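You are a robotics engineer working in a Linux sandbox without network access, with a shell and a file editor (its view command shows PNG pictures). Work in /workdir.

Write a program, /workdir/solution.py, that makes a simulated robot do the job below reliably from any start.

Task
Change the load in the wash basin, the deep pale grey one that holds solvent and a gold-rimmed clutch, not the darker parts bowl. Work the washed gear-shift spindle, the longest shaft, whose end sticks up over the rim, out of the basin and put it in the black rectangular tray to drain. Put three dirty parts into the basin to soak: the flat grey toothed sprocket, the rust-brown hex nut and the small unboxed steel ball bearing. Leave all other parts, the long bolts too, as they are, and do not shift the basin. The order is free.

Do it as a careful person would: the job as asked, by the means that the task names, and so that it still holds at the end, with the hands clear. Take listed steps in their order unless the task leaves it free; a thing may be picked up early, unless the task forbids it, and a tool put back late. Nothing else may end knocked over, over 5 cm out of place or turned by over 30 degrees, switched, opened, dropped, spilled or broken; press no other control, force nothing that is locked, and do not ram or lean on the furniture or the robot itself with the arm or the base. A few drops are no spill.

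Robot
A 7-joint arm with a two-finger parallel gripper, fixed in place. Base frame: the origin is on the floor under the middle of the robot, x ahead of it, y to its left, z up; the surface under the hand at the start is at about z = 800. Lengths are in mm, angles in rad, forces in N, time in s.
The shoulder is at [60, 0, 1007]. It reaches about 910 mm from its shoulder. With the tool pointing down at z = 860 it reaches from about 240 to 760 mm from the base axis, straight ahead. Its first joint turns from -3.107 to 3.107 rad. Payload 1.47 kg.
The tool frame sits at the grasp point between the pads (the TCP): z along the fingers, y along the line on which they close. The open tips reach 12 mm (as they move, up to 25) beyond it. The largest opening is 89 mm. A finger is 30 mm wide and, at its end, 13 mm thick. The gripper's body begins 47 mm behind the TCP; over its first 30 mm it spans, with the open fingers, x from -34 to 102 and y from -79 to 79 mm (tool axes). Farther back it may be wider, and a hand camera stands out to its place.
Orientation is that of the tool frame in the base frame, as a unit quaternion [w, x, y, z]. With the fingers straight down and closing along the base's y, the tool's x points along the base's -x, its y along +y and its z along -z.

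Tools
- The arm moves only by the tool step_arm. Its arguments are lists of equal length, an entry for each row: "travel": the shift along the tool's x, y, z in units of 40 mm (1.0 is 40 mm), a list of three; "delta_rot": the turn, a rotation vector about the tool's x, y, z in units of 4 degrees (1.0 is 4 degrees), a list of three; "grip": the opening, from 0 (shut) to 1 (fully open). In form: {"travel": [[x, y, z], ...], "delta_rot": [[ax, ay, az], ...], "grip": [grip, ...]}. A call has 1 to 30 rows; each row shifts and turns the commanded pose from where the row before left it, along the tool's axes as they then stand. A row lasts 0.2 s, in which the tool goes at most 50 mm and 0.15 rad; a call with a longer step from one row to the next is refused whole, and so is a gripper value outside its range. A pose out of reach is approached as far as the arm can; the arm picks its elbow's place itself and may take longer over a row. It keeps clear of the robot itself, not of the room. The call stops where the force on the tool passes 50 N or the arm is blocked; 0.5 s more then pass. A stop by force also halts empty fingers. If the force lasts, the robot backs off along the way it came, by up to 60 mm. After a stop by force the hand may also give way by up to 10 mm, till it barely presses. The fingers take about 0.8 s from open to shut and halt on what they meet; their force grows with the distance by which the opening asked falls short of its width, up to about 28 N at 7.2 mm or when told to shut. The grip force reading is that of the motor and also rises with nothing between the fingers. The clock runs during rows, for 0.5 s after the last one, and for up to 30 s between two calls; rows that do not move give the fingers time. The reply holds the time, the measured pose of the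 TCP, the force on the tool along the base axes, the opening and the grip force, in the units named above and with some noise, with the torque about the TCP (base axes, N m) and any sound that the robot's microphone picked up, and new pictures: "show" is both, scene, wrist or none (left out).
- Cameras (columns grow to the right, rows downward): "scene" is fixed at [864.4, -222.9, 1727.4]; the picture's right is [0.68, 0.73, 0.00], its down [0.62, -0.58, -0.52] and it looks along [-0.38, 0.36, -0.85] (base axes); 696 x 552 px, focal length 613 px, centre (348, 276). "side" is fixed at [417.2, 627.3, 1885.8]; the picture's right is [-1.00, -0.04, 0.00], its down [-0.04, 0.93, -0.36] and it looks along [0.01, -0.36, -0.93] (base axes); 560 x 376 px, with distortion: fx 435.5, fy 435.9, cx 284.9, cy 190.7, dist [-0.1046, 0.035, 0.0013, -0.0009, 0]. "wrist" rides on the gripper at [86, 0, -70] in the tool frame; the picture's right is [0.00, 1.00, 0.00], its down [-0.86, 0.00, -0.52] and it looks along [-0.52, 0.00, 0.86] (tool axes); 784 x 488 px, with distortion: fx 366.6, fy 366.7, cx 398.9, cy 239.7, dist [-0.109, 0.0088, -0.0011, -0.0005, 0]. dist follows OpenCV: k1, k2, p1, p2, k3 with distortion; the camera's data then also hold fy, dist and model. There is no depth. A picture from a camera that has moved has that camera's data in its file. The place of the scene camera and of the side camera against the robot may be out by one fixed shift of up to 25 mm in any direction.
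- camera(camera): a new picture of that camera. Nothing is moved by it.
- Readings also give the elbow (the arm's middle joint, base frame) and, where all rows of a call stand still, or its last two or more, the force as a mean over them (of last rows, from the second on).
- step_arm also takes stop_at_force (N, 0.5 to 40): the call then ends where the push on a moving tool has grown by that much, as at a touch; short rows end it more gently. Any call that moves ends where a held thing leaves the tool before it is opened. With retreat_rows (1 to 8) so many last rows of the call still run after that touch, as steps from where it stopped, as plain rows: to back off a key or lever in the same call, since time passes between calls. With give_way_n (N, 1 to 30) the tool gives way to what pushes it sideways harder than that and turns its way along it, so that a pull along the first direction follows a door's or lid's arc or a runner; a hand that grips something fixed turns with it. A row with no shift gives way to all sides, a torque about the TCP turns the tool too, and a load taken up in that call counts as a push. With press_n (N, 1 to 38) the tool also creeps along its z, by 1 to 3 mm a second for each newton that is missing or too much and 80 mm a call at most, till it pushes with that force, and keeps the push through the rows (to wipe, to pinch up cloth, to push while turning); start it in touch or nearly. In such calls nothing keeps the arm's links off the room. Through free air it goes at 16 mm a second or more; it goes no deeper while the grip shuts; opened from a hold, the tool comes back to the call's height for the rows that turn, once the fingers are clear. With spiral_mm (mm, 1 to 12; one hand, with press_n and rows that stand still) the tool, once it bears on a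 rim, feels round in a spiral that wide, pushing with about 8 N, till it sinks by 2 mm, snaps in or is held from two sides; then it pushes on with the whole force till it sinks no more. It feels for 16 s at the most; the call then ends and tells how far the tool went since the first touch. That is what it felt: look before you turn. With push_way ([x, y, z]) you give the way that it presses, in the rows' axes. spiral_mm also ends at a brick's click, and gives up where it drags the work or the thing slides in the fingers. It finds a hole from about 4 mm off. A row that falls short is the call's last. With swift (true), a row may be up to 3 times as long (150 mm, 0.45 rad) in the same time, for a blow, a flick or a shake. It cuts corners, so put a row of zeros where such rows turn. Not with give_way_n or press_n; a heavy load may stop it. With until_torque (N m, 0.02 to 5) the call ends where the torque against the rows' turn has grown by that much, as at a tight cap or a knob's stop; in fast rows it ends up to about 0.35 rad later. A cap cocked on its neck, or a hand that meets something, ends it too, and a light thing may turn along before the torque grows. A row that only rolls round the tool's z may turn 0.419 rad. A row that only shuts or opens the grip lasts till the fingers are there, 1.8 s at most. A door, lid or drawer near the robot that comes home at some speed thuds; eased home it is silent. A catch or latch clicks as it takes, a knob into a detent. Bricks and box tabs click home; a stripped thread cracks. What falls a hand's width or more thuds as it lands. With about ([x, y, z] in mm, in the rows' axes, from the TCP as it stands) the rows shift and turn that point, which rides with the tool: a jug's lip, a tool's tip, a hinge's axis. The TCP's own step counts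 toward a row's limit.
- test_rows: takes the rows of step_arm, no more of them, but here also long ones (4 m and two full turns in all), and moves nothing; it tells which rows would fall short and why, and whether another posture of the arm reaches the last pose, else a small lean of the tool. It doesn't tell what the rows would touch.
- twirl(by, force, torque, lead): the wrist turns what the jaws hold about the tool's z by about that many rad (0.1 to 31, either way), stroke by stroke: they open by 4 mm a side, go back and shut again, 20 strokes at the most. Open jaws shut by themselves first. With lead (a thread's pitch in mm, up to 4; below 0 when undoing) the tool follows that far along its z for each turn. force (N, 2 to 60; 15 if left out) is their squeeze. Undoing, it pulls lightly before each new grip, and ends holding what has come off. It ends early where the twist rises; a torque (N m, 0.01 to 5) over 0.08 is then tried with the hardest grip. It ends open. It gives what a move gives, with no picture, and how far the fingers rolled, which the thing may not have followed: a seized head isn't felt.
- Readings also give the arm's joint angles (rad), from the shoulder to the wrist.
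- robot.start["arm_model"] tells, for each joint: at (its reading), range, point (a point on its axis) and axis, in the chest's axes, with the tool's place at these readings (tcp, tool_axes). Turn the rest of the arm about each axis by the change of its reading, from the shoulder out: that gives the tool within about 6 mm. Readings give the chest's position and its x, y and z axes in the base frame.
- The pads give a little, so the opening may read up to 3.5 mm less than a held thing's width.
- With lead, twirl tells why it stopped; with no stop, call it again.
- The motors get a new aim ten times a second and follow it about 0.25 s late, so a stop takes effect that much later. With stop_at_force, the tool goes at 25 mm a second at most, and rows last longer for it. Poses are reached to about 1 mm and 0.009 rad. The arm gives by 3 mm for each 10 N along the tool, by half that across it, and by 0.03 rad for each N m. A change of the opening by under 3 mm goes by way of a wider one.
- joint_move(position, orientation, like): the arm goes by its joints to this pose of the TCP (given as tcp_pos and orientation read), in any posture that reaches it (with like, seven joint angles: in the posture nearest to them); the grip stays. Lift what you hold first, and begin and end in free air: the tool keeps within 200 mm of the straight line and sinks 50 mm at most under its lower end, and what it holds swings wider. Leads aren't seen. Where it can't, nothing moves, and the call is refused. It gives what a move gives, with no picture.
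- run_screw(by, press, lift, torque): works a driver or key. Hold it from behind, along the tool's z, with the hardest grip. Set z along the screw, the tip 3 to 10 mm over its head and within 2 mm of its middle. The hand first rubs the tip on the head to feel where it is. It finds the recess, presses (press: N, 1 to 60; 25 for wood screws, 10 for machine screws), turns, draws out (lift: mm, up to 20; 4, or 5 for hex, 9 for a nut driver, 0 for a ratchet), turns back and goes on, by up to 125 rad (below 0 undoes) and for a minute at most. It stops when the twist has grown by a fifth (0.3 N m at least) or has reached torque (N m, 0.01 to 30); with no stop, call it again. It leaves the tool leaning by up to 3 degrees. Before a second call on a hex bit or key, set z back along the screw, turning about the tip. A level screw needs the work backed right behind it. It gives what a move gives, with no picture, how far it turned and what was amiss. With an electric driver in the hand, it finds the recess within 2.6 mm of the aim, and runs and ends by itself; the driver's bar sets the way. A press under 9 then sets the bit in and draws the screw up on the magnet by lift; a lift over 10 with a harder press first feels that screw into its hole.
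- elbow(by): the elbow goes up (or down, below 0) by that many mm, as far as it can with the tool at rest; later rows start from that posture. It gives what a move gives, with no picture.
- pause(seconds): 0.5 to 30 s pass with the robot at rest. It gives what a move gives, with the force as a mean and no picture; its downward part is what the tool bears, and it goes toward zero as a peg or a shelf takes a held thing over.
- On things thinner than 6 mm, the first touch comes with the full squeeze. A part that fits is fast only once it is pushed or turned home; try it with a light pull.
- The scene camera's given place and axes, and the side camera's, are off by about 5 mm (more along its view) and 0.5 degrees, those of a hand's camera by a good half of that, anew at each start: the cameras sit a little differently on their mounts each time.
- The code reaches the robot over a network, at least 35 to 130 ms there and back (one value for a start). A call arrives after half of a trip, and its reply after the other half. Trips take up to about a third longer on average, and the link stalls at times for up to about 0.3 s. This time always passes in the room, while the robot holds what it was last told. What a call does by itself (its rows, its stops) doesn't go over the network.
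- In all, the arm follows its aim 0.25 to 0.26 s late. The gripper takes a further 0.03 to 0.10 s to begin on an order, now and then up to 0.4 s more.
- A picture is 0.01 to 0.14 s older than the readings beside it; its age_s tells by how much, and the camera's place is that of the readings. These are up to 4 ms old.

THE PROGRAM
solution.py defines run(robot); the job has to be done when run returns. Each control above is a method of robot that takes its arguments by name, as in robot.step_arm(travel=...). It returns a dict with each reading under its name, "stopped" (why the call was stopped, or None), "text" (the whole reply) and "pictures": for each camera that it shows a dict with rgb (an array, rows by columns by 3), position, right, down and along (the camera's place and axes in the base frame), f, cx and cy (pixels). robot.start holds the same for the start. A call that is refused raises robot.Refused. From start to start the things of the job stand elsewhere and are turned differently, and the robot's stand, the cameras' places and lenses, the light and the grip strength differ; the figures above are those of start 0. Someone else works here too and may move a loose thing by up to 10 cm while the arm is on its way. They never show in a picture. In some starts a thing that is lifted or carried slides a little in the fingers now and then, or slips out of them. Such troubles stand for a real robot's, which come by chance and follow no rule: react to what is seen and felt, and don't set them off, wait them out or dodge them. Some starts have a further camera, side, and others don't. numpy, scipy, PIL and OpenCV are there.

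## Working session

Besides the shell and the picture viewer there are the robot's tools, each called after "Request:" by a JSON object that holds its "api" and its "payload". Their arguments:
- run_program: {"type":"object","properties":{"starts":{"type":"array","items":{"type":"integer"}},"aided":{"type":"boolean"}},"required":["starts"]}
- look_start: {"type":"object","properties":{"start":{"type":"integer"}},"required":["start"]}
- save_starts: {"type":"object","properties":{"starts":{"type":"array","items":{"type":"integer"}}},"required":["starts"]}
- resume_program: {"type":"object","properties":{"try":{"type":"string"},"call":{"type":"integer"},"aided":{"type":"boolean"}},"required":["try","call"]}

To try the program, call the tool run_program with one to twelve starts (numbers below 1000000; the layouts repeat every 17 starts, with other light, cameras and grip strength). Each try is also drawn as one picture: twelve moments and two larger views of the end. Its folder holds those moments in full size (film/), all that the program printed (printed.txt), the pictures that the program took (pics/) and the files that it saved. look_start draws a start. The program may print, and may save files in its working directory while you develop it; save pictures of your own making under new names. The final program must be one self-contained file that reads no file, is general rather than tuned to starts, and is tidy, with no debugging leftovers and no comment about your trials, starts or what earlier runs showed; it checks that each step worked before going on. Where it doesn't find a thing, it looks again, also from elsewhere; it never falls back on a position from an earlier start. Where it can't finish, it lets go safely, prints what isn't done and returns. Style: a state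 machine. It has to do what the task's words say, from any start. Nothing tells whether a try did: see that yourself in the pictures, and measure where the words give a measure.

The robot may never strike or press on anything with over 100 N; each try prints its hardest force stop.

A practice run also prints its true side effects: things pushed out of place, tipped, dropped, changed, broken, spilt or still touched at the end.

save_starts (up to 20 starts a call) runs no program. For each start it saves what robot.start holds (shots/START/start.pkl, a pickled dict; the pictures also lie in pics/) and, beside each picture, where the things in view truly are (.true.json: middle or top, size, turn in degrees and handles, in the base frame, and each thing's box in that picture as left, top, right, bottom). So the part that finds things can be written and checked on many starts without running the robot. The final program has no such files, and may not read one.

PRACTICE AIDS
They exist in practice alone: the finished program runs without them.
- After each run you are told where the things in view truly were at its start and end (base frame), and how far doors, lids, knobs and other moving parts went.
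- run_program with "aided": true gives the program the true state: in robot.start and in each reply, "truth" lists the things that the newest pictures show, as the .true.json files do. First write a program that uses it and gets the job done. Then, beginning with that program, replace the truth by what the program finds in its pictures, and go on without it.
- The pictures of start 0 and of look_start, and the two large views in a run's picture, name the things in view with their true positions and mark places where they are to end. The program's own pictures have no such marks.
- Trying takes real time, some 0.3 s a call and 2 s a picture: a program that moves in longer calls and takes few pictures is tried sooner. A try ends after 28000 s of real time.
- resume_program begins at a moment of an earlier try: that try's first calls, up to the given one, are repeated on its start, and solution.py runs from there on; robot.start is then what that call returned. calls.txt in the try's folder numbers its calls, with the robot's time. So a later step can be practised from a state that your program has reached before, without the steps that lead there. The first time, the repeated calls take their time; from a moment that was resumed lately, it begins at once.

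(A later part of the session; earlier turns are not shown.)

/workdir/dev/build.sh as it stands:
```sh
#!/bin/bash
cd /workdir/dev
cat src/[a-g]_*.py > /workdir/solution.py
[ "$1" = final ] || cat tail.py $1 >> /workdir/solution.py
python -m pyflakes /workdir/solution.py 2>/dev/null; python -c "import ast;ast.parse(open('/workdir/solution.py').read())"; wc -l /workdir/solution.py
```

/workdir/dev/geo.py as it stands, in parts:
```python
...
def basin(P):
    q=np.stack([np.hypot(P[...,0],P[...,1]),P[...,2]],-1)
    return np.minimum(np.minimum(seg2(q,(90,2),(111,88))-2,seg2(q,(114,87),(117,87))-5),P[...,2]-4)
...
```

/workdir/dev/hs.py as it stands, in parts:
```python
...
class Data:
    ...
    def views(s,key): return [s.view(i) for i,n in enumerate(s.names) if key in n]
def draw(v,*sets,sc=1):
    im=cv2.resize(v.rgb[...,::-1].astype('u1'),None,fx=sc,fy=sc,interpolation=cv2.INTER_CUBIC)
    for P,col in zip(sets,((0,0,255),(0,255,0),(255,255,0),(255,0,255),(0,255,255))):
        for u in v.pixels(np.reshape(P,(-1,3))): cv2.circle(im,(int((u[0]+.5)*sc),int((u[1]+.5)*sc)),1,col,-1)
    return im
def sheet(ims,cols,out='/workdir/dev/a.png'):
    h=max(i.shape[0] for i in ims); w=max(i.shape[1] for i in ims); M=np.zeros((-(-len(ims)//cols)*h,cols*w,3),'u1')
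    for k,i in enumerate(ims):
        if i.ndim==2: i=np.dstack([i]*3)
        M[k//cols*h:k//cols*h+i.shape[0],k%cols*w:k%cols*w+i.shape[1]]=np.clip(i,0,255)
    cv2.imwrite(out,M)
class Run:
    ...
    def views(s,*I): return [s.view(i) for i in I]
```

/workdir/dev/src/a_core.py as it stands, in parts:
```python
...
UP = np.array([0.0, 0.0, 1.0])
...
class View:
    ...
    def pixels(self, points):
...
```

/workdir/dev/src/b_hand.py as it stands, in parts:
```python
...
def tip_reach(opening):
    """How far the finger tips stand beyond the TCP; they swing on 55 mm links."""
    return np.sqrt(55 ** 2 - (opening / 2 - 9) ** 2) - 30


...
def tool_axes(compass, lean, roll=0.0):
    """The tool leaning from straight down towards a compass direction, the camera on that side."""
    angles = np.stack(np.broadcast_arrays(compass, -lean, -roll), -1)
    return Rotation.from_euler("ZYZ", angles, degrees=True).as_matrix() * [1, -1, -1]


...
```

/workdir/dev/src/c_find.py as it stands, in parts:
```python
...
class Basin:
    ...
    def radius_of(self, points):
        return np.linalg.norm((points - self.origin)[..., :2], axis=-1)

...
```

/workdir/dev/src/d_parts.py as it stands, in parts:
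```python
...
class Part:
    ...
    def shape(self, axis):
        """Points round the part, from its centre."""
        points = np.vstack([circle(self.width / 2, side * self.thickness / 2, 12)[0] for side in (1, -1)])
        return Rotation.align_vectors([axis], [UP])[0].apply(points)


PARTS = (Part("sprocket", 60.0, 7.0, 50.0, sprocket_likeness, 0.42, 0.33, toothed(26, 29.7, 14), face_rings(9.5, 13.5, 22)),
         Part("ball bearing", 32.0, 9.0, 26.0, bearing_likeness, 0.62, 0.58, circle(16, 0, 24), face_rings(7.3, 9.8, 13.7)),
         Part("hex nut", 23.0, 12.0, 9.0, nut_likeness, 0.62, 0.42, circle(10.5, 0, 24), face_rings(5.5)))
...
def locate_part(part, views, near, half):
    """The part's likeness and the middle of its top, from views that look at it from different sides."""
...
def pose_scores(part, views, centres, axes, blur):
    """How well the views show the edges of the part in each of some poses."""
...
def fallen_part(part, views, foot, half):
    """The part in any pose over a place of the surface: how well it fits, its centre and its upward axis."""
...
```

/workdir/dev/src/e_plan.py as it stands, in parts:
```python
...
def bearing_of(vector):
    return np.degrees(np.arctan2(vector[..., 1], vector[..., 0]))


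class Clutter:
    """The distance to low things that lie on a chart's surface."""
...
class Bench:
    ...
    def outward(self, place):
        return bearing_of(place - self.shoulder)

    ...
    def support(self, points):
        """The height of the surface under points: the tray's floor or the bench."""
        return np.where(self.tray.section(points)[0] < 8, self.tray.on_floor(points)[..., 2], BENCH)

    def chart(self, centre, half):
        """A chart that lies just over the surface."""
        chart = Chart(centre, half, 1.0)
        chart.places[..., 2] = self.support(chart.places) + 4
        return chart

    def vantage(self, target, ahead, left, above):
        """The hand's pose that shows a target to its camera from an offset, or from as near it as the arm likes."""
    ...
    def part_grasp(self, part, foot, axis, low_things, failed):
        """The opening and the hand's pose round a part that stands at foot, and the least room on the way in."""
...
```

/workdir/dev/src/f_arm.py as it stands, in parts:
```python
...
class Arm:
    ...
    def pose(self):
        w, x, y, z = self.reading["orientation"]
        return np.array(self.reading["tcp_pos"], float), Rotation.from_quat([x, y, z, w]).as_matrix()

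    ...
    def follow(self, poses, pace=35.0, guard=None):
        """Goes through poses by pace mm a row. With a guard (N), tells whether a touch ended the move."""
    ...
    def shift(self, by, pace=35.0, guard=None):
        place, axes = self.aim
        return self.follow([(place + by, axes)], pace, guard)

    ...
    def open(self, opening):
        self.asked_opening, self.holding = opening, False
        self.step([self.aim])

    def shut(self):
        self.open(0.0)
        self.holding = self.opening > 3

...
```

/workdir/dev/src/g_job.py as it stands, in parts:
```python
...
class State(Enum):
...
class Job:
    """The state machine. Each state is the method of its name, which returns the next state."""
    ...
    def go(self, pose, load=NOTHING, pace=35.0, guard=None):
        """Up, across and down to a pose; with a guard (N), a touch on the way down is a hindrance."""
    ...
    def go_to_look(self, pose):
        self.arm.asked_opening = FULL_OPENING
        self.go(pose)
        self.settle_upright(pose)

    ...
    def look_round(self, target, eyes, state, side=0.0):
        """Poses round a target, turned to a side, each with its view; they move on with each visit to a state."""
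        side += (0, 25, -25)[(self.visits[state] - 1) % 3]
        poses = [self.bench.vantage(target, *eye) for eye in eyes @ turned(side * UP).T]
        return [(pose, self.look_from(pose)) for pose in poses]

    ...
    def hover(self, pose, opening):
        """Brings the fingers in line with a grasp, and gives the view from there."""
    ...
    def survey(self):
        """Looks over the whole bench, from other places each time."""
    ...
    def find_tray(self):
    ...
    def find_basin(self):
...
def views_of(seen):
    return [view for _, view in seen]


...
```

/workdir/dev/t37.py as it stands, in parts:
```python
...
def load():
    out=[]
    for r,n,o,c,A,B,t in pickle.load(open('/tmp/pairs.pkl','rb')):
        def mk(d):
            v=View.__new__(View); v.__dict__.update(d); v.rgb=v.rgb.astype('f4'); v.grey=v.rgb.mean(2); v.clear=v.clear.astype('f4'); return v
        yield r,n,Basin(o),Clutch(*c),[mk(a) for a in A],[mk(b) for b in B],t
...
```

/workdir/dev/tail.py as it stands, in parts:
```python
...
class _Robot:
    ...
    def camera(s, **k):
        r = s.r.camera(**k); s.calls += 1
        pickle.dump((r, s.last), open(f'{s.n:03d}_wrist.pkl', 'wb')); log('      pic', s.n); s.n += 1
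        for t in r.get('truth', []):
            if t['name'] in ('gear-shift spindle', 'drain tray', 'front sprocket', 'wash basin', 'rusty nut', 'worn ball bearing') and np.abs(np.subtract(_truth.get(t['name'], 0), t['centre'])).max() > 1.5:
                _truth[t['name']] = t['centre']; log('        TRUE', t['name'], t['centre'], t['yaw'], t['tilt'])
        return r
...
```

Request:
{"api": "run_program", "payload": {"starts": [1,2,3,4,5,7,9,13], "aided": true}}

```text
start 1: the program ran to its end; ended at 306 s after 205 calls; force stops 0; side effects: old bearing is still touched; picture: runs/017_start1/film.png
truly, at the start (base frame, mm): gear-shift spindle middle [842.0, 155.0, 847.0], turned 50.0 degrees; drain tray middle [492.0, 300.0, 833.0], turned 180.0 degrees; front sprocket middle [451.0, 253.0, 812.0], turned -178.0 degrees; wash basin middle [804.0, 155.0, 846.0], turned 90.0 degrees; rusty nut middle [445.0, 169.0, 814.0], turned -178.0 degrees; worn ball bearing middle [316.0, 21.0, 804.0], turned -146.0 degrees; clutch cover middle [510.0, -252.0, 842.0], turned 90.0 degrees; sprocket cover middle [468.0, 0.0, 825.0], turned 90.0 degrees; flat screwdriver middle [225.0, -200.0, 815.0], turned 92.0 degrees; worn ball bearing inner race middle [316.0, 21.0, 804.0], turned to 0.0 degrees (shut 0.0, open 360.0); oil-filter rotor cover middle [695.0, -307.0, 875.0], turned 93.0 degrees; kick-start lever middle [647.0, 1.0, 815.0], turned 90.0 degrees
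truly, at the end (base frame, mm): gear-shift spindle middle [842.0, 155.0, 847.0], turned 50.0 degrees; drain tray middle [492.0, 300.0, 833.0], turned 180.0 degrees; front sprocket middle [430.0, 171.0, 811.0], turned 11.0 degrees; wash basin middle [804.0, 155.0, 846.0], turned 90.0 degrees; rusty nut middle [449.0, 216.0, 815.0], turned 179.0 degrees; worn ball bearing middle [101.0, 142.0, 744.0], turned -153.0 degrees; worn ball bearing inner race middle [101.0, 142.0, 744.0], turned to 0.0 degrees (shut 0.0, open 360.0); rubber mallet middle [260.0, 320.0, 829.0], turned 94.0 degrees; long flange bolt middle [395.0, 364.0, 809.0], turned -96.0 degrees; long flange bolt middle [503.0, 247.0, 816.0], turned -50.0 degrees; sprocket cover middle [468.0, 0.0, 825.0], turned 90.0 degrees; long flange bolt middle [444.0, 422.0, 813.0], turned -78.0 degrees; flat screwdriver middle [225.0, -200.0, 815.0], turned 92.0 degrees; caliper slider middle [361.0, 520.0, 803.0], slid to -0.0 (shut 0.0, open 150.0)
truly, parts that move: worn ball bearing inner race turns from 0 (shut) to 360 (open) degrees: 0 at the start, 0 to 0 on the way, 0 at the end; kick-start lever boss turns from 0 (shut) to -95 (open) degrees: -0 at the start, -0 to -0 on the way, -0 at the end; caliper slider slides from 0 (shut) to 150 (open) mm: -0 at the start, -0 to -0 on the way, -0 at the end; degreaser bottle trigger turns from 0 (shut) to 20 (open) degrees: -0 at the start, -0 to -0 on the way, -0 at the end; bearing box lid turns from 0 (shut) to 150 (open) degrees: -0 at the start, -0 to -0 on the way, -0 at the end; bearing box lid turns from 0 (shut) to 150 (open) degrees: -0 at the start, -0 to -0 on the way, -0 at the end; bearing box lid turns from 0 (shut) to 150 (open) degrees: -0 at the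 start, -0 to -0 on the way, -0 at the end
sprocket 0 [451. 253. 812.] 4
    op 59.9
sprocket 1 [411. 272. 810.] 4
    op 59.6
sprocket 2 [554. 202. 819.] 4
    op 59.3
sprocket 3 [481. 257. 819.] 12
    0.402165229463434 [-0.2  -0.07  0.98]
    op 60.0
sprocket 4 [442. 365. 817.] 12
    0.2810708015540186 [-0.1  -0.18  0.98]
    op 60.4
sprocket 5 [430. 171. 811.] 4
ball bearing 0 [316.  21. 804.] 0
    op 31.5
ball bearing 1 [101. 142. 744.] 0
    op 0.0
ball bearing 2 [101. 142. 744.] 0
    op 0.0
ball bearing 3 [101. 142. 744.] 0
    op 0.1
ball bearing 4 [101. 142. 744.] 0
    op 0.0
ball bearing 5 [101. 142. 744.] 0

start 2: the program ran to its end; ended at 238 s after 147 calls; force stops 0; side effects: old bearing on the floor; picture: runs/017_start2/film.png
truly, at the start (base frame, mm): gear-shift spindle middle [842.0, 155.0, 847.0], turned 50.0 degrees; drain tray middle [492.0, 300.0, 833.0], turned 180.0 degrees; front sprocket middle [451.0, 253.0, 812.0], turned -178.0 degrees; wash basin middle [804.0, 155.0, 846.0], turned 90.0 degrees; rusty nut middle [445.0, 169.0, 814.0], turned -178.0 degrees; worn ball bearing middle [215.0, 104.0, 804.0], turned -10.0 degrees; rubber mallet middle [260.0, 320.0, 829.0], turned 94.0 degrees; caliper slider middle [361.0, 520.0, 803.0], slid to -0.0 (shut 0.0, open 150.0); long flange bolt middle [417.0, 334.0, 811.0], turned -110.0 degrees; long flange bolt middle [433.0, 411.0, 812.0], turned -92.0 degrees; vernier caliper middle [370.0, 599.0, 803.0], turned 90.0 degrees; worn ball bearing inner race middle [215.0, 104.0, 804.0], turned to 0.0 degrees (shut 0.0, open 360.0)
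truly, at the end (base frame, mm): gear-shift spindle middle [842.0, 155.0, 847.0], turned 50.0 degrees; drain tray middle [493.0, 301.0, 833.0], turned 180.0 degrees; front sprocket middle [546.0, 286.0, 816.0], turned 26.0 degrees; wash basin middle [804.0, 155.0, 846.0], turned 90.0 degrees; rusty nut middle [445.0, 173.0, 821.0], turned -176.0 degrees; worn ball bearing middle [902.0, 24.0, 4.0], turned -144.0 degrees; sprocket cover middle [468.0, 0.0, 825.0], turned 90.0 degrees; flat screwdriver middle [225.0, -200.0, 815.0], turned 92.0 degrees; long flange bolt middle [507.0, 248.0, 818.0], turned -50.0 degrees; clutch cover middle [510.0, -252.0, 842.0], turned 90.0 degrees; long flange bolt middle [406.0, 341.0, 813.0], turned -120.0 degrees; kick-start lever boss middle [634.0, 114.0, 811.0], turned to -0.0 degrees (shut 0.0, open -95.0); kick-start lever middle [647.0, 1.0, 815.0], turned 90.0 degrees; rubber mallet middle [260.0, 320.0, 829.0], turned 94.0 degrees; long flange bolt middle [560.0, 350.0, 815.0], turned -154.0 degrees; long flange bolt middle [433.0, 412.0, 811.0], turned -91.0 degrees
truly, parts that move: caliper slider slides from 0 (shut) to 150 (open) mm: -0 at the start, -0 to -0 on the way, -0 at the end; worn ball bearing inner race turns from 0 (shut) to 360 (open) degrees: 0 at the start, 0 to 1 on the way, 1 at the end; kick-start lever boss turns from 0 (shut) to -95 (open) degrees: -0 at the start, -0 to -0 on the way, -0 at the end; degreaser bottle trigger turns from 0 (shut) to 20 (open) degrees: -0 at the start, -0 to -0 on the way, -0 at the end; bearing box lid turns from 0 (shut) to 150 (open) degrees: -0 at the start, -0 to -0 on the way, -0 at the end
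sprocket 0 [451. 253. 812.] 4
    op 60.1
sprocket 1 [521. 167. 817.] 4
    op 60.0
sprocket 2 [486. 247. 819.] 12
    0.34162400257190384 [-0.2  -0.05  0.98]
    op 60.0
sprocket 3 [441. 300. 812.] 4
    op 59.4
sprocket 4 [552. 282. 817.] 2
    op 59.7
sprocket 5 [546. 286. 816.] 2
ball bearing 0 [215. 104. 804.] 0
    op 31.9
ball bearing 1 [902.  24.   4.] 0
no room -4.281839791127709

start 3: the program ran to its end; ended at 129 s after 74 calls; force stops 0; side effects: old bearing is still touched; picture: runs/017_start3/film.png
truly, at the start (base frame, mm): gear-shift spindle middle [842.0, 205.0, 847.0], turned 50.0 degrees; drain tray middle [492.0, 350.0, 833.0], turned 180.0 degrees; front sprocket middle [451.0, 304.0, 812.0], turned -178.0 degrees; wash basin middle [804.0, 206.0, 846.0], turned 90.0 degrees; rusty nut middle [444.0, 220.0, 814.0], turned -178.0 degrees; worn ball bearing middle [221.0, 54.0, 804.0], turned 19.0 degrees; worn ball bearing inner race middle [221.0, 54.0, 804.0], turned to 0.0 degrees (shut 0.0, open 360.0); sprocket cover middle [468.0, 51.0, 825.0], turned 90.0 degrees
truly, at the end (base frame, mm): gear-shift spindle middle [842.0, 205.0, 847.0], turned 50.0 degrees; drain tray middle [488.0, 348.0, 831.0], turned 179.0 degrees; front sprocket middle [403.0, 298.0, 809.0], turned -152.0 degrees; wash basin middle [804.0, 206.0, 846.0], turned 90.0 degrees; rusty nut middle [438.0, 219.0, 813.0], turned -179.0 degrees; worn ball bearing middle [126.0, 63.0, 756.0], turned 107.0 degrees; flat screwdriver middle [225.0, -150.0, 815.0], turned 92.0 degrees; worn ball bearing inner race middle [126.0, 63.0, 756.0], turned to 0.0 degrees (shut 0.0, open 360.0)
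truly, parts that move: worn ball bearing inner race turns from 0 (shut) to 360 (open) degrees: 0 at the start, 0 to 0 on the way, 0 at the end; kick-start lever boss turns from 0 (shut) to -95 (open) degrees: -0 at the start, -0 to -0 on the way, 0 at the end; bearing box lid turns from 0 (shut) to 150 (open) degrees: -0 at the start, -0 to -0 on the way, -0 at the end; bearing box lid turns from 0 (shut) to 150 (open) degrees: -0 at the start, -0 to -0 on the way, -0 at the end; degreaser bottle trigger turns from 0 (shut) to 20 (open) degrees: -0 at the start, -0 to -0 on the way, -0 at the end; caliper slider slides from 0 (shut) to 150 (open) mm: -0 at the start, -0 to -0 on the way, -0 at the end; bearing box lid turns from 0 (shut) to 150 (open) degrees: -0 at the start, -0 to -0 on the way, -0 at the end
sprocket 0 [451. 304. 812.] 4
    op 0.1
Traceback (most recent call last):
  File "solution.py", line 1899, in run
    arm.follow([(place-90*axes[:,2],axes)],15)
    ~~~~~~~~~~^^^^^^^^^^^^^^^^^^^^^^^^^^^^^^^^
  File "solution.py", line 1303, in follow
    raise Hindered
<run_path>.Hindered

ball bearing 0 [221.  54. 804.] 0
    op 32.1
ball bearing 1 [126.  63. 756.] 90
 in go_to_look
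    self.go(pose)
    ~~~~~~~^^^^^^
  File "solution.py", line 1434, in go
    arm.follow([up, *across] + ([] if guard else [pose]), pace)
    ~~~~~~~~~~^^^^^^^^^^^^^^^^^^^^^^^^^^^^^^^^^^^^^^^^^^^^^^^^^
  File "solution.py", line 1303, in follow
    raise Hindered
<run_path>.Hindered

start 4: the program ran to its end; ended at 97 s after 57 calls; force stops 0; side effects: none; picture: runs/017_start4/film.png
truly, at the start (base frame, mm): gear-shift spindle middle [842.0, 255.0, 847.0], turned 50.0 degrees; drain tray middle [492.0, 400.0, 833.0], turned 180.0 degrees; front sprocket middle [451.0, 353.0, 812.0], turned -178.0 degrees; wash basin middle [804.0, 255.0, 846.0], turned 90.0 degrees; rusty nut middle [445.0, 269.0, 814.0], turned -178.0 degrees; worn ball bearing middle [319.0, 193.0, 804.0], turned 78.0 degrees; rubber mallet middle [260.0, 420.0, 829.0], turned 94.0 degrees; worn ball bearing inner race middle [319.0, 193.0, 804.0], turned to 0.0 degrees (shut 0.0, open 360.0); long flange bolt middle [417.0, 434.0, 811.0], turned -110.0 degrees
truly, at the end (base frame, mm): gear-shift spindle middle [842.0, 255.0, 847.0], turned 50.0 degrees; drain tray middle [490.0, 399.0, 832.0], turned 179.0 degrees; front sprocket middle [406.0, 351.0, 810.0], turned -169.0 degrees; wash basin middle [804.0, 255.0, 846.0], turned 90.0 degrees; rusty nut middle [442.0, 269.0, 814.0], turned -178.0 degrees; worn ball bearing middle [320.0, 190.0, 816.0], turned 65.0 degrees; worn ball bearing inner race middle [320.0, 190.0, 816.0], turned to 0.0 degrees (shut 0.0, open 360.0); sprocket cover middle [468.0, 100.0, 825.0], turned 90.0 degrees; long flange bolt middle [500.0, 346.0, 816.0], turned -51.0 degrees; long flange bolt middle [415.0, 434.0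, 811.0], turned -110.0 degrees; kick-start lever boss middle [634.0, 214.0, 811.0], turned to -0.0 degrees (shut 0.0, open -95.0); rubber mallet middle [260.0, 420.0, 829.0], turned 94.0 degrees; flat screwdriver middle [225.0, -100.0, 815.0], turned 92.0 degrees; long flange bolt middle [432.0, 511.0, 812.0], turned -93.0 degrees; long flange bolt middle [561.0, 446.0, 820.0], turned -156.0 degrees; kick-start lever middle [647.0, 101.0, 815.0], turned 90.0 degrees
truly, parts that move: worn ball bearing inner race turns from 0 (shut) to 360 (open) degrees: 0 at the start, 0 to 0 on the way, 0 at the end; kick-start lever boss turns from 0 (shut) to -95 (open) degrees: -0 at the start, -0 to -0 on the way, -0 at the end; degreaser bottle trigger turns from 0 (shut) to 20 (open) degrees: -0 at the start, -0 to -0 on the way, -0 at the end; caliper slider slides from 0 (shut) to 150 (open) mm: -0 at the start, -0 to -0 on the way, -0 at the end; bearing box lid turns from 0 (shut) to 150 (open) degrees: -0 at the start, -0 to -0 on the way, -0 at the end
sprocket 0 [451. 353. 812.] 4
    op 0.0
Traceback (most recent call last):
  File "solution.py", line 1899, in run
    arm.follow([(place-90*axes[:,2],axes)],15)
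    ~~~~~~~~~~^^^^^^^^^^^^^^^^^^^^^^^^^^^^^^^^
  File "solution.py", line 1303, in follow
    raise Hindered
<run_path>.Hindered

ball bearing 0 [319. 193. 804.] 0
    op 31.9
Traceback (most recent call last):
  File "solution.py", line 1899, in run
    arm.follow([(place-90*axes[:,2],axes)],15)
    ~~~~~~~~~~^^^^^^^^^^^^^^^^^^^^^^^^^^^^^^^^
  File "solution.py", line 1303, in follow
    raise Hindered
<run_path>.Hindered

start 5: the program ran to its end; ended at 188 s after 120 calls; force stops 0; side effects: none; picture: runs/017_start5/film.png
truly, at the start (base frame, mm): gear-shift spindle middle [842.0, 155.0, 847.0], turned 50.0 degrees; drain tray middle [492.0, 300.0, 833.0], turned 180.0 degrees; front sprocket middle [451.0, 254.0, 812.0], turned -178.0 degrees; wash basin middle [804.0, 156.0, 846.0], turned 90.0 degrees; rusty nut middle [444.0, 170.0, 814.0], turned -178.0 degrees; worn ball bearing middle [309.0, 49.0, 804.0], turned 173.0 degrees; long flange bolt middle [502.0, 246.0, 816.0], turned -51.0 degrees; long flange bolt middle [417.0, 334.0, 811.0], turned -110.0 degrees; worn ball bearing inner race middle [309.0, 49.0, 804.0], turned to 0.0 degrees (shut 0.0, open 360.0); sprocket cover middle [468.0, 1.0, 825.0], turned 90.0 degrees; long flange bolt middle [433.0, 411.0, 812.0], turned -92.0 degrees; long flange bolt middle [562.0, 347.0, 820.0], turned -156.0 degrees; rubber mallet middle [260.0, 320.0, 829.0], turned 94.0 degrees
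truly, at the end (base frame, mm): gear-shift spindle middle [842.0, 155.0, 847.0], turned 50.0 degrees; drain tray middle [493.0, 301.0, 833.0], turned 180.0 degrees; front sprocket middle [519.0, 409.0, 812.0], turned -17.0 degrees; wash basin middle [804.0, 156.0, 846.0], turned 90.0 degrees; rusty nut middle [445.0, 171.0, 821.0], turned -178.0 degrees; worn ball bearing middle [558.0, 368.0, 815.0], turned 162.0 degrees; worn ball bearing inner race middle [558.0, 368.0, 815.0], turned to -0.0 degrees (shut 0.0, open 360.0); long flange bolt middle [544.0, 383.0, 814.0], turned -156.0 degrees; long flange bolt middle [502.0, 247.0, 818.0], turned -51.0 degrees; long flange bolt middle [433.0, 412.0, 811.0], turned -91.0 degrees; long flange bolt middle [417.0, 334.0, 813.0], turned -111.0 degrees; bearing box lid middle [690.0, 457.0, 821.0], turned to -0.0 degrees (shut 0.0, open 150.0); bearing box middle [688.0, 458.0, 810.0], turned 58.0 degrees; bearing box lid middle [748.0, 460.0, 821.0], turned to -0.0 degrees (shut 0.0, open 150.0); bearing box middle [747.0, 461.0, 810.0], turned 52.0 degrees; creased wrapper middle [691.0, 559.0, 804.0]
truly, parts that move: worn ball bearing inner race turns from 0 (shut) to 360 (open) degrees: 0 at the start, 0 to 0 on the way, -0 at the end; kick-start lever boss turns from 0 (shut) to -95 (open) degrees: -0 at the start, -0 to -0 on the way, -0 at the end; caliper slider slides from 0 (shut) to 150 (open) mm: -0 at the start, -0 to -0 on the way, -0 at the end; bearing box lid turns from 0 (shut) to 150 (open) degrees: -0 at the start, -0 to -0 on the way, -0 at the end; bearing box lid turns from 0 (shut) to 150 (open) degrees: -0 at the start, -0 to -0 on the way, -0 at the end; bearing box lid turns from 0 (shut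) to 150 (open) degrees: -0 at the start, -0 to -0 on the way, -0 at the end; degreaser bottle trigger turns from 0 (shut) to 20 (open) degrees: -0 at the start, -0 to -0 on the way, -0 at the end
sprocket 0 [451. 254. 812.] 4
    op 60.3
sprocket 1 [561. 374. 817.] 9
    0.4114636763414615 [0.   0.16 0.99]
    op 0.0
Traceback (most recent call last):
  File "solution.py", line 1899, in run
    arm.follow([(place-90*axes[:,2],axes)],15)
    ~~~~~~~~~~^^^^^^^^^^^^^^^^^^^^^^^^^^^^^^^^
  File "solution.py", line 1303, in follow
    raise Hindered
<run_path>.Hindered

ball bearing 0 [309.  49. 804.] 0
    op 32.0
ball bearing 1 [746. -58. 804.] 0
    op 31.5
ball bearing 2 [560. 361. 815.] 2
    op 0.0
Traceback (most recent call last):
  File "solution.py", line 1899, in run
    arm.follow([(place-90*axes[:,2],axes)],15)
    ~~~~~~~~~~^^^^^^^^^^^^^^^^^^^^^^^^^^^^^^^^
  File "solution.py", line 1303, in follow
    raise Hindered
<run_path>.Hindered

start 7: the program ran to its end; ended at 253 s after 178 calls; force stops 0; side effects: none; picture: runs/017_start7/film.png
truly, at the start (base frame, mm): gear-shift spindle middle [842.0, 205.0, 847.0], turned 50.0 degrees; drain tray middle [492.0, 350.0, 833.0], turned 180.0 degrees; front sprocket middle [451.0, 303.0, 812.0], turned -178.0 degrees; wash basin middle [804.0, 205.0, 846.0], turned 90.0 degrees; rusty nut middle [445.0, 219.0, 814.0], turned -178.0 degrees; worn ball bearing middle [241.0, 122.0, 804.0], turned 28.0 degrees; clutch cover middle [510.0, -202.0, 842.0], turned 90.0 degrees; sprocket cover middle [468.0, 50.0, 825.0], turned 90.0 degrees; oil-filter rotor cover middle [695.0, -257.0, 875.0], turned 93.0 degrees; kick-start lever middle [647.0, 51.0, 815.0], turned 90.0 degrees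; oil pump middle [708.0, -179.0, 822.0], turned 40.0 degrees; flat screwdriver middle [225.0, -150.0, 815.0], turned 92.0 degrees
truly, at the end (base frame, mm): gear-shift spindle middle [842.0, 205.0, 847.0], turned 50.0 degrees; drain tray middle [493.0, 351.0, 833.0], turned 180.0 degrees; front sprocket middle [603.0, 254.0, 845.0], turned -174.0 degrees; wash basin middle [804.0, 205.0, 846.0], turned 90.0 degrees; rusty nut middle [444.0, 221.0, 821.0], turned -177.0 degrees; worn ball bearing middle [262.0, 75.0, 804.0], turned 23.0 degrees; worn ball bearing inner race middle [262.0, 75.0, 804.0], turned to 0.0 degrees (shut 0.0, open 360.0); sprocket cover middle [468.0, 50.0, 825.0], turned 90.0 degrees; flat screwdriver middle [225.0, -150.0, 815.0], turned 92.0 degrees; long flange bolt middle [417.0, 385.0, 813.0], turned -108.0 degrees; long flange bolt middle [504.0, 299.0, 818.0], turned -55.0 degrees; rubber mallet middle [260.0, 370.0, 829.0], turned 94.0 degrees; long flange bolt middle [433.0, 462.0, 811.0], turned -89.0 degrees; kick-start lever boss middle [634.0, 164.0, 811.0], turned to -0.0 degrees (shut 0.0, open -95.0); clutch cover middle [510.0, -202.0, 842.0], turned 90.0 degrees; long flange bolt middle [562.0, 397.0, 815.0], turned -155.0 degrees
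truly, parts that move: worn ball bearing inner race turns from 0 (shut) to 360 (open) degrees: 0 at the start, 0 to 0 on the way, 0 at the end; kick-start lever boss turns from 0 (shut) to -95 (open) degrees: -0 at the start, -0 to -0 on the way, -0 at the end; degreaser bottle trigger turns from 0 (shut) to 20 (open) degrees: -0 at the start, -0 to -0 on the way, -0 at the end; caliper slider slides from 0 (shut) to 150 (open) mm: -0 at the start, -0 to -0 on the way, -0 at the end; bearing box lid turns from 0 (shut) to 150 (open) degrees: -0 at the start, -0 to -0 on the way, -0 at the end
sprocket 0 [451. 303. 812.] 4
    op 59.5
sprocket 1 [482. 293. 818.] 11
    0.3505927277701497 [-0.18 -0.05  0.98]
    op 59.3
sprocket 2 [566. 292. 818.] 2
    op 59.0
sprocket 3 [470. 306. 817.] 10
    0.2897954002455687 [-0.17 -0.02  0.98]
    op 59.6
sprocket 4 [454. 349. 813.] 4
    op 60.0
sprocket 5 [603. 254. 845.] 65
    0.29330249607929343 [-0.91  0.    0.42]
ball bearing 0 [241. 122. 804.] 0
    op 31.7
^^^^^^^^^^^^^^^^^^^^^^^^^^^^^^^^^^^^^^^^^^^^^^^^^^
  File "solution.py", line 1434, in go
    arm.follow([up, *across] + ([] if guard else [pose]), pace)
    ~~~~~~~~~~^^^^^^^^^^^^^^^^^^^^^^^^^^^^^^^^^^^^^^^^^^^^^^^^^
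  File "solution.py", line 1303, in follow
    raise Hindered
<run_path>.Hindered

start 9: the program ran to its end; ended at 141 s after 82 calls; force stops 0; side effects: none; picture: runs/017_start9/film.png
truly, at the start (base frame, mm): gear-shift spindle middle [842.0, 255.0, 847.0], turned 50.0 degrees; drain tray middle [492.0, 400.0, 833.0], turned 180.0 degrees; front sprocket middle [451.0, 354.0, 812.0], turned -178.0 degrees; wash basin middle [804.0, 256.0, 846.0], turned 90.0 degrees; rusty nut middle [444.0, 270.0, 814.0], turned -178.0 degrees; worn ball bearing middle [222.0, 79.0, 804.0], turned 70.0 degrees; sprocket cover middle [468.0, 101.0, 825.0], turned 90.0 degrees; worn ball bearing inner race middle [222.0, 79.0, 804.0], turned to 0.0 degrees (shut 0.0, open 360.0)
truly, at the end (base frame, mm): gear-shift spindle middle [842.0, 255.0, 847.0], turned 50.0 degrees; drain tray middle [493.0, 401.0, 833.0], turned 180.0 degrees; front sprocket middle [567.0, 512.0, 812.0], turned -148.0 degrees; wash basin middle [804.0, 256.0, 846.0], turned 90.0 degrees; rusty nut middle [442.0, 270.0, 821.0], turned -177.0 degrees; worn ball bearing middle [287.0, 5.0, 804.0], turned 59.0 degrees; worn ball bearing inner race middle [287.0, 5.0, 804.0], turned to 0.0 degrees (shut 0.0, open 360.0); flat screwdriver middle [225.0, -100.0, 815.0], turned 92.0 degrees; sprocket cover middle [468.0, 101.0, 825.0], turned 90.0 degrees; clutch cover middle [510.0, -152.0, 842.0], turned 90.0 degrees; kick-start lever middle [646.0, 101.0, 815.0], turned 90.0 degrees; long flange bolt middle [503.0, 347.0, 818.0], turned -51.0 degrees; kick-start lever boss middle [634.0, 214.0, 811.0], turned to -0.0 degrees (shut 0.0, open -95.0)
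truly, parts that move: worn ball bearing inner race turns from 0 (shut) to 360 (open) degrees: 0 at the start, 0 to 0 on the way, 0 at the end; kick-start lever boss turns from 0 (shut) to -95 (open) degrees: -0 at the start, -0 to -0 on the way, -0 at the end; degreaser bottle trigger turns from 0 (shut) to 20 (open) degrees: -0 at the start, -0 to -0 on the way, -0 at the end; caliper slider slides from 0 (shut) to 150 (open) mm: -0 at the start, -0 to -0 on the way, -0 at the end; bearing box lid turns from 0 (shut) to 150 (open) degrees: -0 at the start, -0 to -0 on the way, -0 at the end; bearing box lid turns from 0 (shut) to 150 (open) degrees: -0 at the start, -0 to -0 on the way, -0 at the end; bearing box lid turns from 0 (shut) to 150 (open) degrees: -0 at the start, -0 to -0 on the way, -0 at the end
sprocket 0 [451. 354. 812.] 4
    op 60.1
sprocket 1 [557. 516. 812.] 2
    op 6.6
Traceback (most recent call last):
  File "solution.py", line 1899, in run
    arm.follow([(place-90*axes[:,2],axes)],15)
    ~~~~~~~~~~^^^^^^^^^^^^^^^^^^^^^^^^^^^^^^^^
  File "solution.py", line 1303, in follow
    raise Hindered
<run_path>.Hindered

ball bearing 0 [222.  79. 804.] 0
    op 0.2
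ball bearing 1 [287.   6. 804.] 0
    op 31.5
Traceback (most recent call last):
  File "solution.py", line 1899, in run
    arm.follow([(place-90*axes[:,2],axes)],15)
    ~~~~~~~~~~^^^^^^^^^^^^^^^^^^^^^^^^^^^^^^^^
  File "solution.py", line 1303, in follow
    raise Hindered
<run_path>.Hindered

start 13: the program ran to its end; ended at 257 s after 161 calls; force stops 0; side effects: none; picture: runs/017_start13/film.png
truly, at the start (base frame, mm): gear-shift spindle middle [842.0, 155.0, 847.0], turned 50.0 degrees; drain tray middle [492.0, 300.0, 833.0], turned 180.0 degrees; front sprocket middle [451.0, 254.0, 812.0], turned -178.0 degrees; wash basin middle [804.0, 156.0, 846.0], turned 90.0 degrees; rusty nut middle [444.0, 170.0, 814.0], turned -178.0 degrees; worn ball bearing middle [237.0, 86.0, 804.0], turned 113.0 degrees; sprocket cover middle [468.0, 1.0, 825.0], turned 90.0 degrees; worn ball bearing inner race middle [237.0, 86.0, 804.0], turned to 0.0 degrees (shut 0.0, open 360.0); long flange bolt middle [502.0, 246.0, 816.0], turned -51.0 degrees; kick-start lever boss middle [634.0, 114.0, 811.0], turned to -0.0 degrees (shut 0.0, open -95.0); clutch cover middle [510.0, -252.0, 842.0], turned 90.0 degrees; kick-start lever middle [647.0, 1.0, 815.0], turned 90.0 degrees; long flange bolt middle [417.0, 334.0, 811.0], turned -110.0 degrees
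truly, at the end (base frame, mm): gear-shift spindle middle [842.0, 155.0, 847.0], turned 50.0 degrees; drain tray middle [488.0, 300.0, 832.0], turned 179.0 degrees; front sprocket middle [419.0, 261.0, 810.0], turned -155.0 degrees; wash basin middle [804.0, 156.0, 846.0], turned 90.0 degrees; rusty nut middle [441.0, 170.0, 814.0], turned -178.0 degrees; worn ball bearing middle [574.0, 0.0, 804.0], turned 10.0 degrees; worn ball bearing inner race middle [574.0, 0.0, 804.0], turned to -0.0 degrees (shut 0.0, open 360.0); kick-start lever middle [647.0, 1.0, 815.0], turned 90.0 degrees; sprocket cover middle [462.0, 2.0, 825.0], turned 89.0 degrees; kick-start lever boss middle [634.0, 114.0, 811.0], turned to 0.0 degrees (shut 0.0, open -95.0); clutch bolt middle [755.0, 175.0, 862.0], turned 136.0 degrees; clutch cover middle [510.0, -252.0, 842.0], turned 90.0 degrees; long flange bolt middle [499.0, 246.0, 816.0], turned -51.0 degrees; clutch bolt middle [785.0, 178.0, 876.0], turned 136.0 degrees; clutch lifter plate middle [772.0, 191.0, 861.0], turned 136.0 degrees; oil pump middle [708.0, -229.0, 822.0], turned 40.0 degrees
truly, parts that move: worn ball bearing inner race turns from 0 (shut) to 360 (open) degrees: 0 at the start, 0 to 0 on the way, -0 at the end; kick-start lever boss turns from 0 (shut) to -95 (open) degrees: -0 at the start, -0 to -0 on the way, 0 at the end; caliper slider slides from 0 (shut) to 150 (open) mm: -0 at the start, -0 to -0 on the way, -0 at the end; bearing box lid turns from 0 (shut) to 150 (open) degrees: -0 at the start, -0 to -0 on the way, -0 at the end; bearing box lid turns from 0 (shut) to 150 (open) degrees: -0 at the start, -0 to -0 on the way, -0 at the end; bearing box lid turns from 0 (shut) to 150 (open) degrees: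 -0 at the start, -0 to -0 on the way, -0 at the end; degreaser bottle trigger turns from 0 (shut) to 20 (open) degrees: -0 at the start, -0 to -0 on the way, -0 at the end
sprocket 0 [451. 254. 812.] 4
    op 60.2
sprocket 1 [418. 273. 810.] 4
    op 0.1
sprocket 2 [417. 270. 810.] 4
    op 0.0
sprocket 3 [418. 267. 810.] 4
    op 0.1
sprocket 4 [419. 263. 810.] 4
    op 0.0
sprocket 5 [419. 261. 810.] 4
ball bearing 0 [237.  86. 804.] 0
    op 31.9
ball bearing 1 [569. 195. 821.] 4
    op 31.8
ball bearing 2 [227. -54. 804.] 0
    op 31.5
ball bearing 3 [636.  18. 804.] 0
    op 31.1
ball bearing 4 [574.   0. 804.] 0
    op 0.0
ball bearing 5 [574.   0. 804.] 0
```

```bash
cd /workdir/dev; grep -h "left the tool" ../runs/017*/log.txt | cut -c1-200; cat > t51.py <<'E'
from hs import *
P={p.name:p for p in PARTS}
def cases():
    R=Run('016_start39'); yield '39',P['ball bearing'],R.views(38,39,74,75),np.array([313,128,816.]),90,np.array([318,122,800.])
    for f in sorted(glob.glob('/workdir/runs/01[78]*/cases.pk')):
        R=Run(f.split('/')[-2])
        for n,n0,t,near,sup in pickle.load(open(f,'rb')):
            if t['centre'][2]>790: yield R.run,P[n],R.views(*range(n0,n0+6)),np.array(t['centre']),t['tilt'],np.r_[near[:2],sup]
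if __name__=='__main__':
  ims=[]
  for name,part,V,c,tilt,foot in cases():
    V=V[:5]; t0=time.time(); s,ce,ax=fallen_part(part,V,foot,20); dt=time.time()-t0
    fs=[fallen_part(part,V,foot+d,20)[0] for d in ([-70,0,0],[0,-70,0])]
    print(name,part.name,c,tilt,'| %.2f'%s,(ce-c).round(1),'tilt %.0f'%np.degrees(np.arccos(ax[2])),'false',np.round(fs,2),'%.1fs'%dt,'flat %.2f'%locate_part(part,V[:2],foot+part.thickness*UP,35)[0],flush=True)
    for v in V[:4]:
        im=draw(v,part.shape(ax)+ce,sc=2); u=v.pixels(c[None])[0]*2; ims.append(cv2.getRectSubPix(im,(200,200),(float(u[0]),float(u[1]))))
  sheet(ims,8)
E
python t51.py
```

```text
      . 46 step6 83.2 [448.3, 304.1, 850.4] F [0.6, 1.4, 1.7] op 0.1 j3 0.14 stopped in row 3: the held thing left the tool; the commanded pose is 
      . 46 step6 80.4 [449.2, 353.8, 845.8] F [0.6, 0.4, 1.9] op 0.0 j3 0.126 stopped in row 3: the held thing left the tool; the commanded pose is 
      . 55 step6 96.7 [318.8, 192.9, 913.6] F [-0.3, -0.4, 0.5] op 0.0 j3 0.061 stopped in row 6: the held thing left the tool; the commanded pose is 
      . 78 step6 122.4 [555.8, 372.3, 854.4] F [0.9, 0.2, 2.9] op 0.0 j3 -0.031 stopped in row 3: the held thing left the tool; the commanded pose is 
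      . 115 step6 188.0 [557.7, 358.7, 853.2] F [-0.4, -0.6, 1.5] op 0.0 j3 0.449 stopped in row 3: the held thing left the tool; the commanded pose is 
      . 171 step15 253.1 [241.6, 121.8, 915.3] F [0.0, 0.8, 0.2] op 0.0 j3 0.061 stopped in row 1: the held thing left the tool; the commanded pose is 
      . 60 step7 109.0 [544.7, 506.4, 857.7] F [-0.7, 0.8, 0.8] op 0.0 j3 0.012 stopped in row 4: the held thing left the tool; the commanded pose is 
      . 78 step6 141.4 [287.3, 5.6, 913.9] F [0.4, 0.0, -0.9] op 0.0 j3 -0.211 stopped in row 6: the held thing left the tool; the commanded pose is 
39 ball bearing [313. 128. 816.] 90 | 0.20 [ 8.8 -1.6  2.6] tilt 68 false [0.16 0.16] 8.7s flat 0.36
017_start1 sprocket [481. 257. 819.] 168 | 0.50 [-0.8 -0.8 -0.2] tilt 11 false [0.31 0.23] 14.3s flat 0.63
017_start1 sprocket [442. 365. 817.] 168 | 0.43 [-1.1 -1.6  0.4] tilt 11 false [0.33 0.12] 14.0s flat 0.58
017_start2 sprocket [486. 247. 819.] 12 | 0.52 [-1.6  0.2 -0.3] tilt 11 false [0.31 0.25] 13.5s flat 0.70
017_start5 sprocket [561. 374. 817.] 171 | 0.22 [1.7 0.6 5.8] tilt 0 false [0.18 0.19] 14.3s flat 0.69
017_start7 sprocket [482. 293. 818.] 11 | 0.52 [-1.5 -0.4  0.1] tilt 10 false [0.31 0.25] 14.2s flat 0.66
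017_start7 sprocket [470. 306. 817.] 170 | 0.49 [-1.7 -1.  -0.3] tilt 9 false [0.32 0.22] 14.4s flat 0.71
017_start7 sprocket [603. 254. 845.] 65 | 0.33 [-0.9  0.4  1.8] tilt 65 false [0.14 0.2 ] 16.9s flat 0.16
```

View /workdir/dev/a.png

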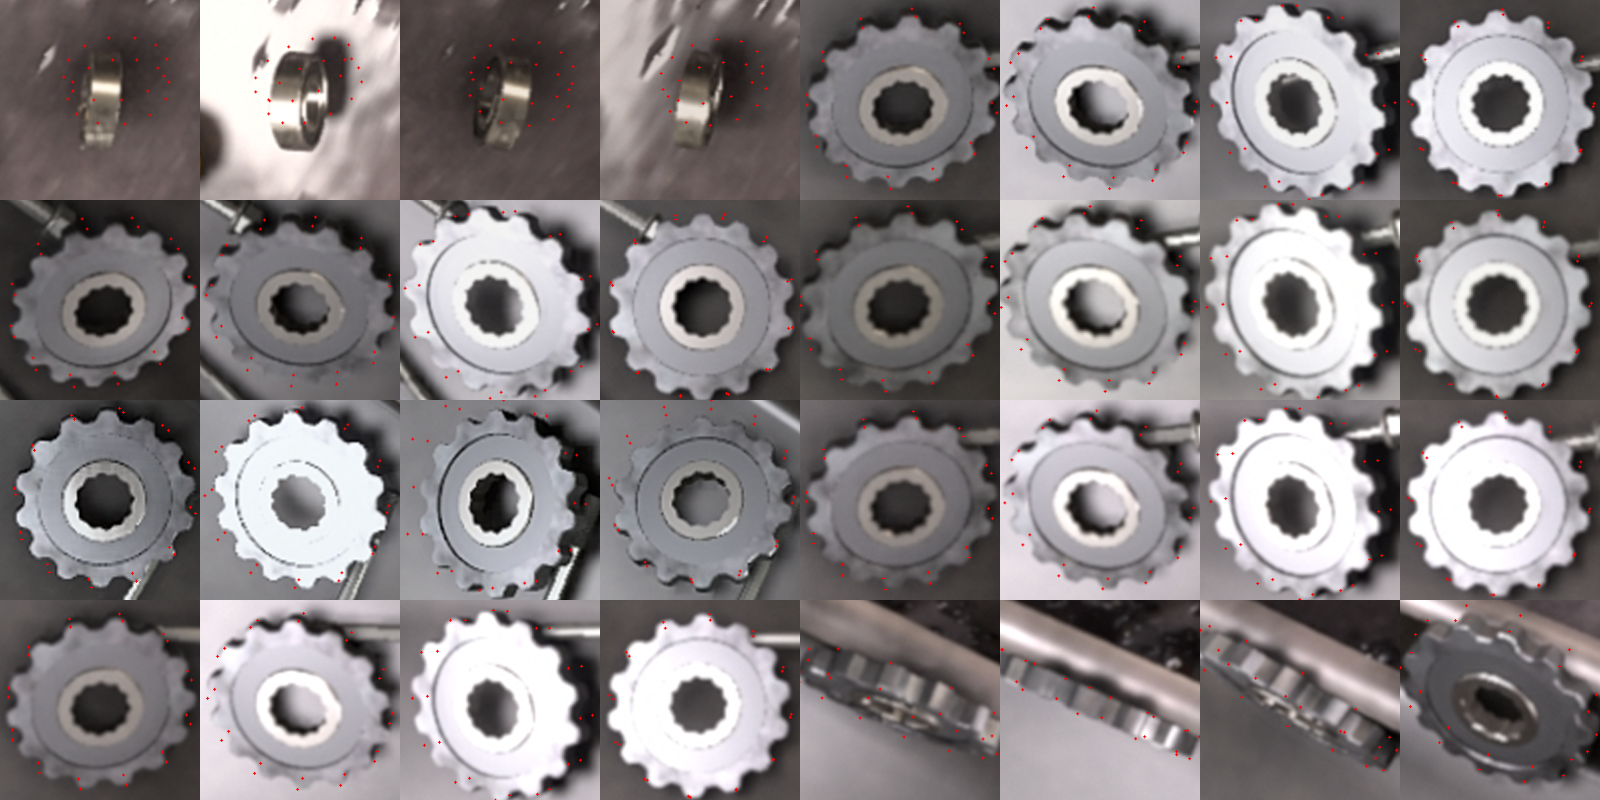

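```bash
cd /workdir/dev; cat > p9.py <<'E'
import zlib
def run(robot):
    rb=_Robot(robot); job=Job(rb); arm=job.arm; b=job.bench
    rnd=np.random.default_rng(zlib.crc32(str(robot.start['tcp_pos']+robot.start['joint angles']+robot.start['wrist_force']).encode()))
    job.survey(); job.find_tray(); job.find_basin(); part=PARTS[1]
    def truth(near):
        job.go_to_look(b.vantage(near,70,0,330))
        for t in robot.camera(camera='wrist')['truth']:
            if t['name']=='worn ball bearing': return t
    EYES=np.array([(70,50,230),(70,-50,230),(-10,-140,220),(-70,0,230),(-10,140,220),(150,0,220)])
    cases=[]; last=np.array([280,80,800.]); T=b.tray.origin*[1,1,0]+800*UP; axis=None
    for k in range(6):
      try:
        t=truth(last)
        if t is None: print('lost'); break
        c=np.array(t['centre']); tilt=min(t['tilt'],180-t['tilt']); print(k,c,tilt,end=' ')
        near=c+np.r_[rnd.normal(0,6,2),0]; near[2]=b.support(near)+part.thickness
        if tilt>10:
            side = bearing_of(near - b.basin.origin) - b.outward(near) if b.basin.radius_of(near) < 190 else 0.0
            job.visits[State.FIND_PART]=1; n0=rb.n
            V=views_of(job.look_round(near,EYES,State.FIND_PART,side))
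            cases.append((part.name,n0,t,near,b.support(near))); pickle.dump(cases,open('cases.pk','wb'))
            A=Rotation.from_euler('ZY',[(a,tilt) for a in range(0,360,3)],degrees=True).as_matrix()
            s=pose_scores(part,V,np.tile(c-[1,0,0],(len(A),1)),A,1.5); axis=A[s.argmax()][:,2]; print('%.2f'%s.max(),end=' ')
        if k==5: break
        if tilt>10:
            foot=c*[1,1,0]+max(b.support(c),c[2]-part.thickness/2-8)*UP
            ch=b.chart(c,75); op,place,axes,room=b.part_grasp(part,foot,axis,Clutter(ch,np.zeros(ch.places.shape[:2],bool)),[]); lean=0
            if room<1: print('no room'); break
        else:
            op=43; axes=tool_axes(b.outward(c)+(90 if c[0]<300 else 0),-30); lean=60
            corner=np.array([[x,0,tip_reach(32)] for x in (-11,11)])@axes.T; place=c*[1,1,0]+b.support(c)*UP-corner[corner[:,2].argmin()]
        job.hover((place,axes),op)
        if not arm.follow([(place - 7 * axes[:, 2], axes)], 5, guard=3): arm.follow([(place + 6 * axes[:, 2], axes)], 1.5, guard=2.5)
        arm.shift((tip_reach(op) - tip_reach(part.width)) * axes[:, 2],5); arm.shut(); print('op',arm.opening); last=c
        held=(c-arm.pose[0])@arm.pose[1]
        arm.shift(90*UP,15)
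        if not arm.holding: continue
        u=rnd.uniform() if lean==0 else 0
        last=np.array([rnd.uniform(250,330),T[1]-rnd.uniform(200,350),800]) if u<.4 else T+[rnd.uniform(-30,20),rnd.uniform(0,120),0] if u<.6 else T+[rnd.uniform(-170,-155),rnd.uniform(-150,-100),0] if u<.8 else T+[rnd.uniform(190,230),rnd.uniform(-300,-220),0]
        if lean: last=np.array([rnd.uniform(330,350),T[1]-rnd.uniform(260,380),800])
        ax=tool_axes(b.outward(last)+(rnd.uniform(-90,90) if lean==0 else rnd.choice([-1,1])*rnd.uniform(60,80)),lean)
        goal=last*[1,1,0]+(b.support(last)+16)*UP-ax@held
        job.go((goal+60*UP,ax),pace=30); arm.follow([(goal-8*UP,ax)],3,guard=2); arm.open(50); arm.shift(-40*ax[:,2]+20*UP,10)
      except Exception as e: print(type(e).__name__); arm.holding=False
E
./build.sh p9.py
```

```text
1906 /workdir/solution.py
```

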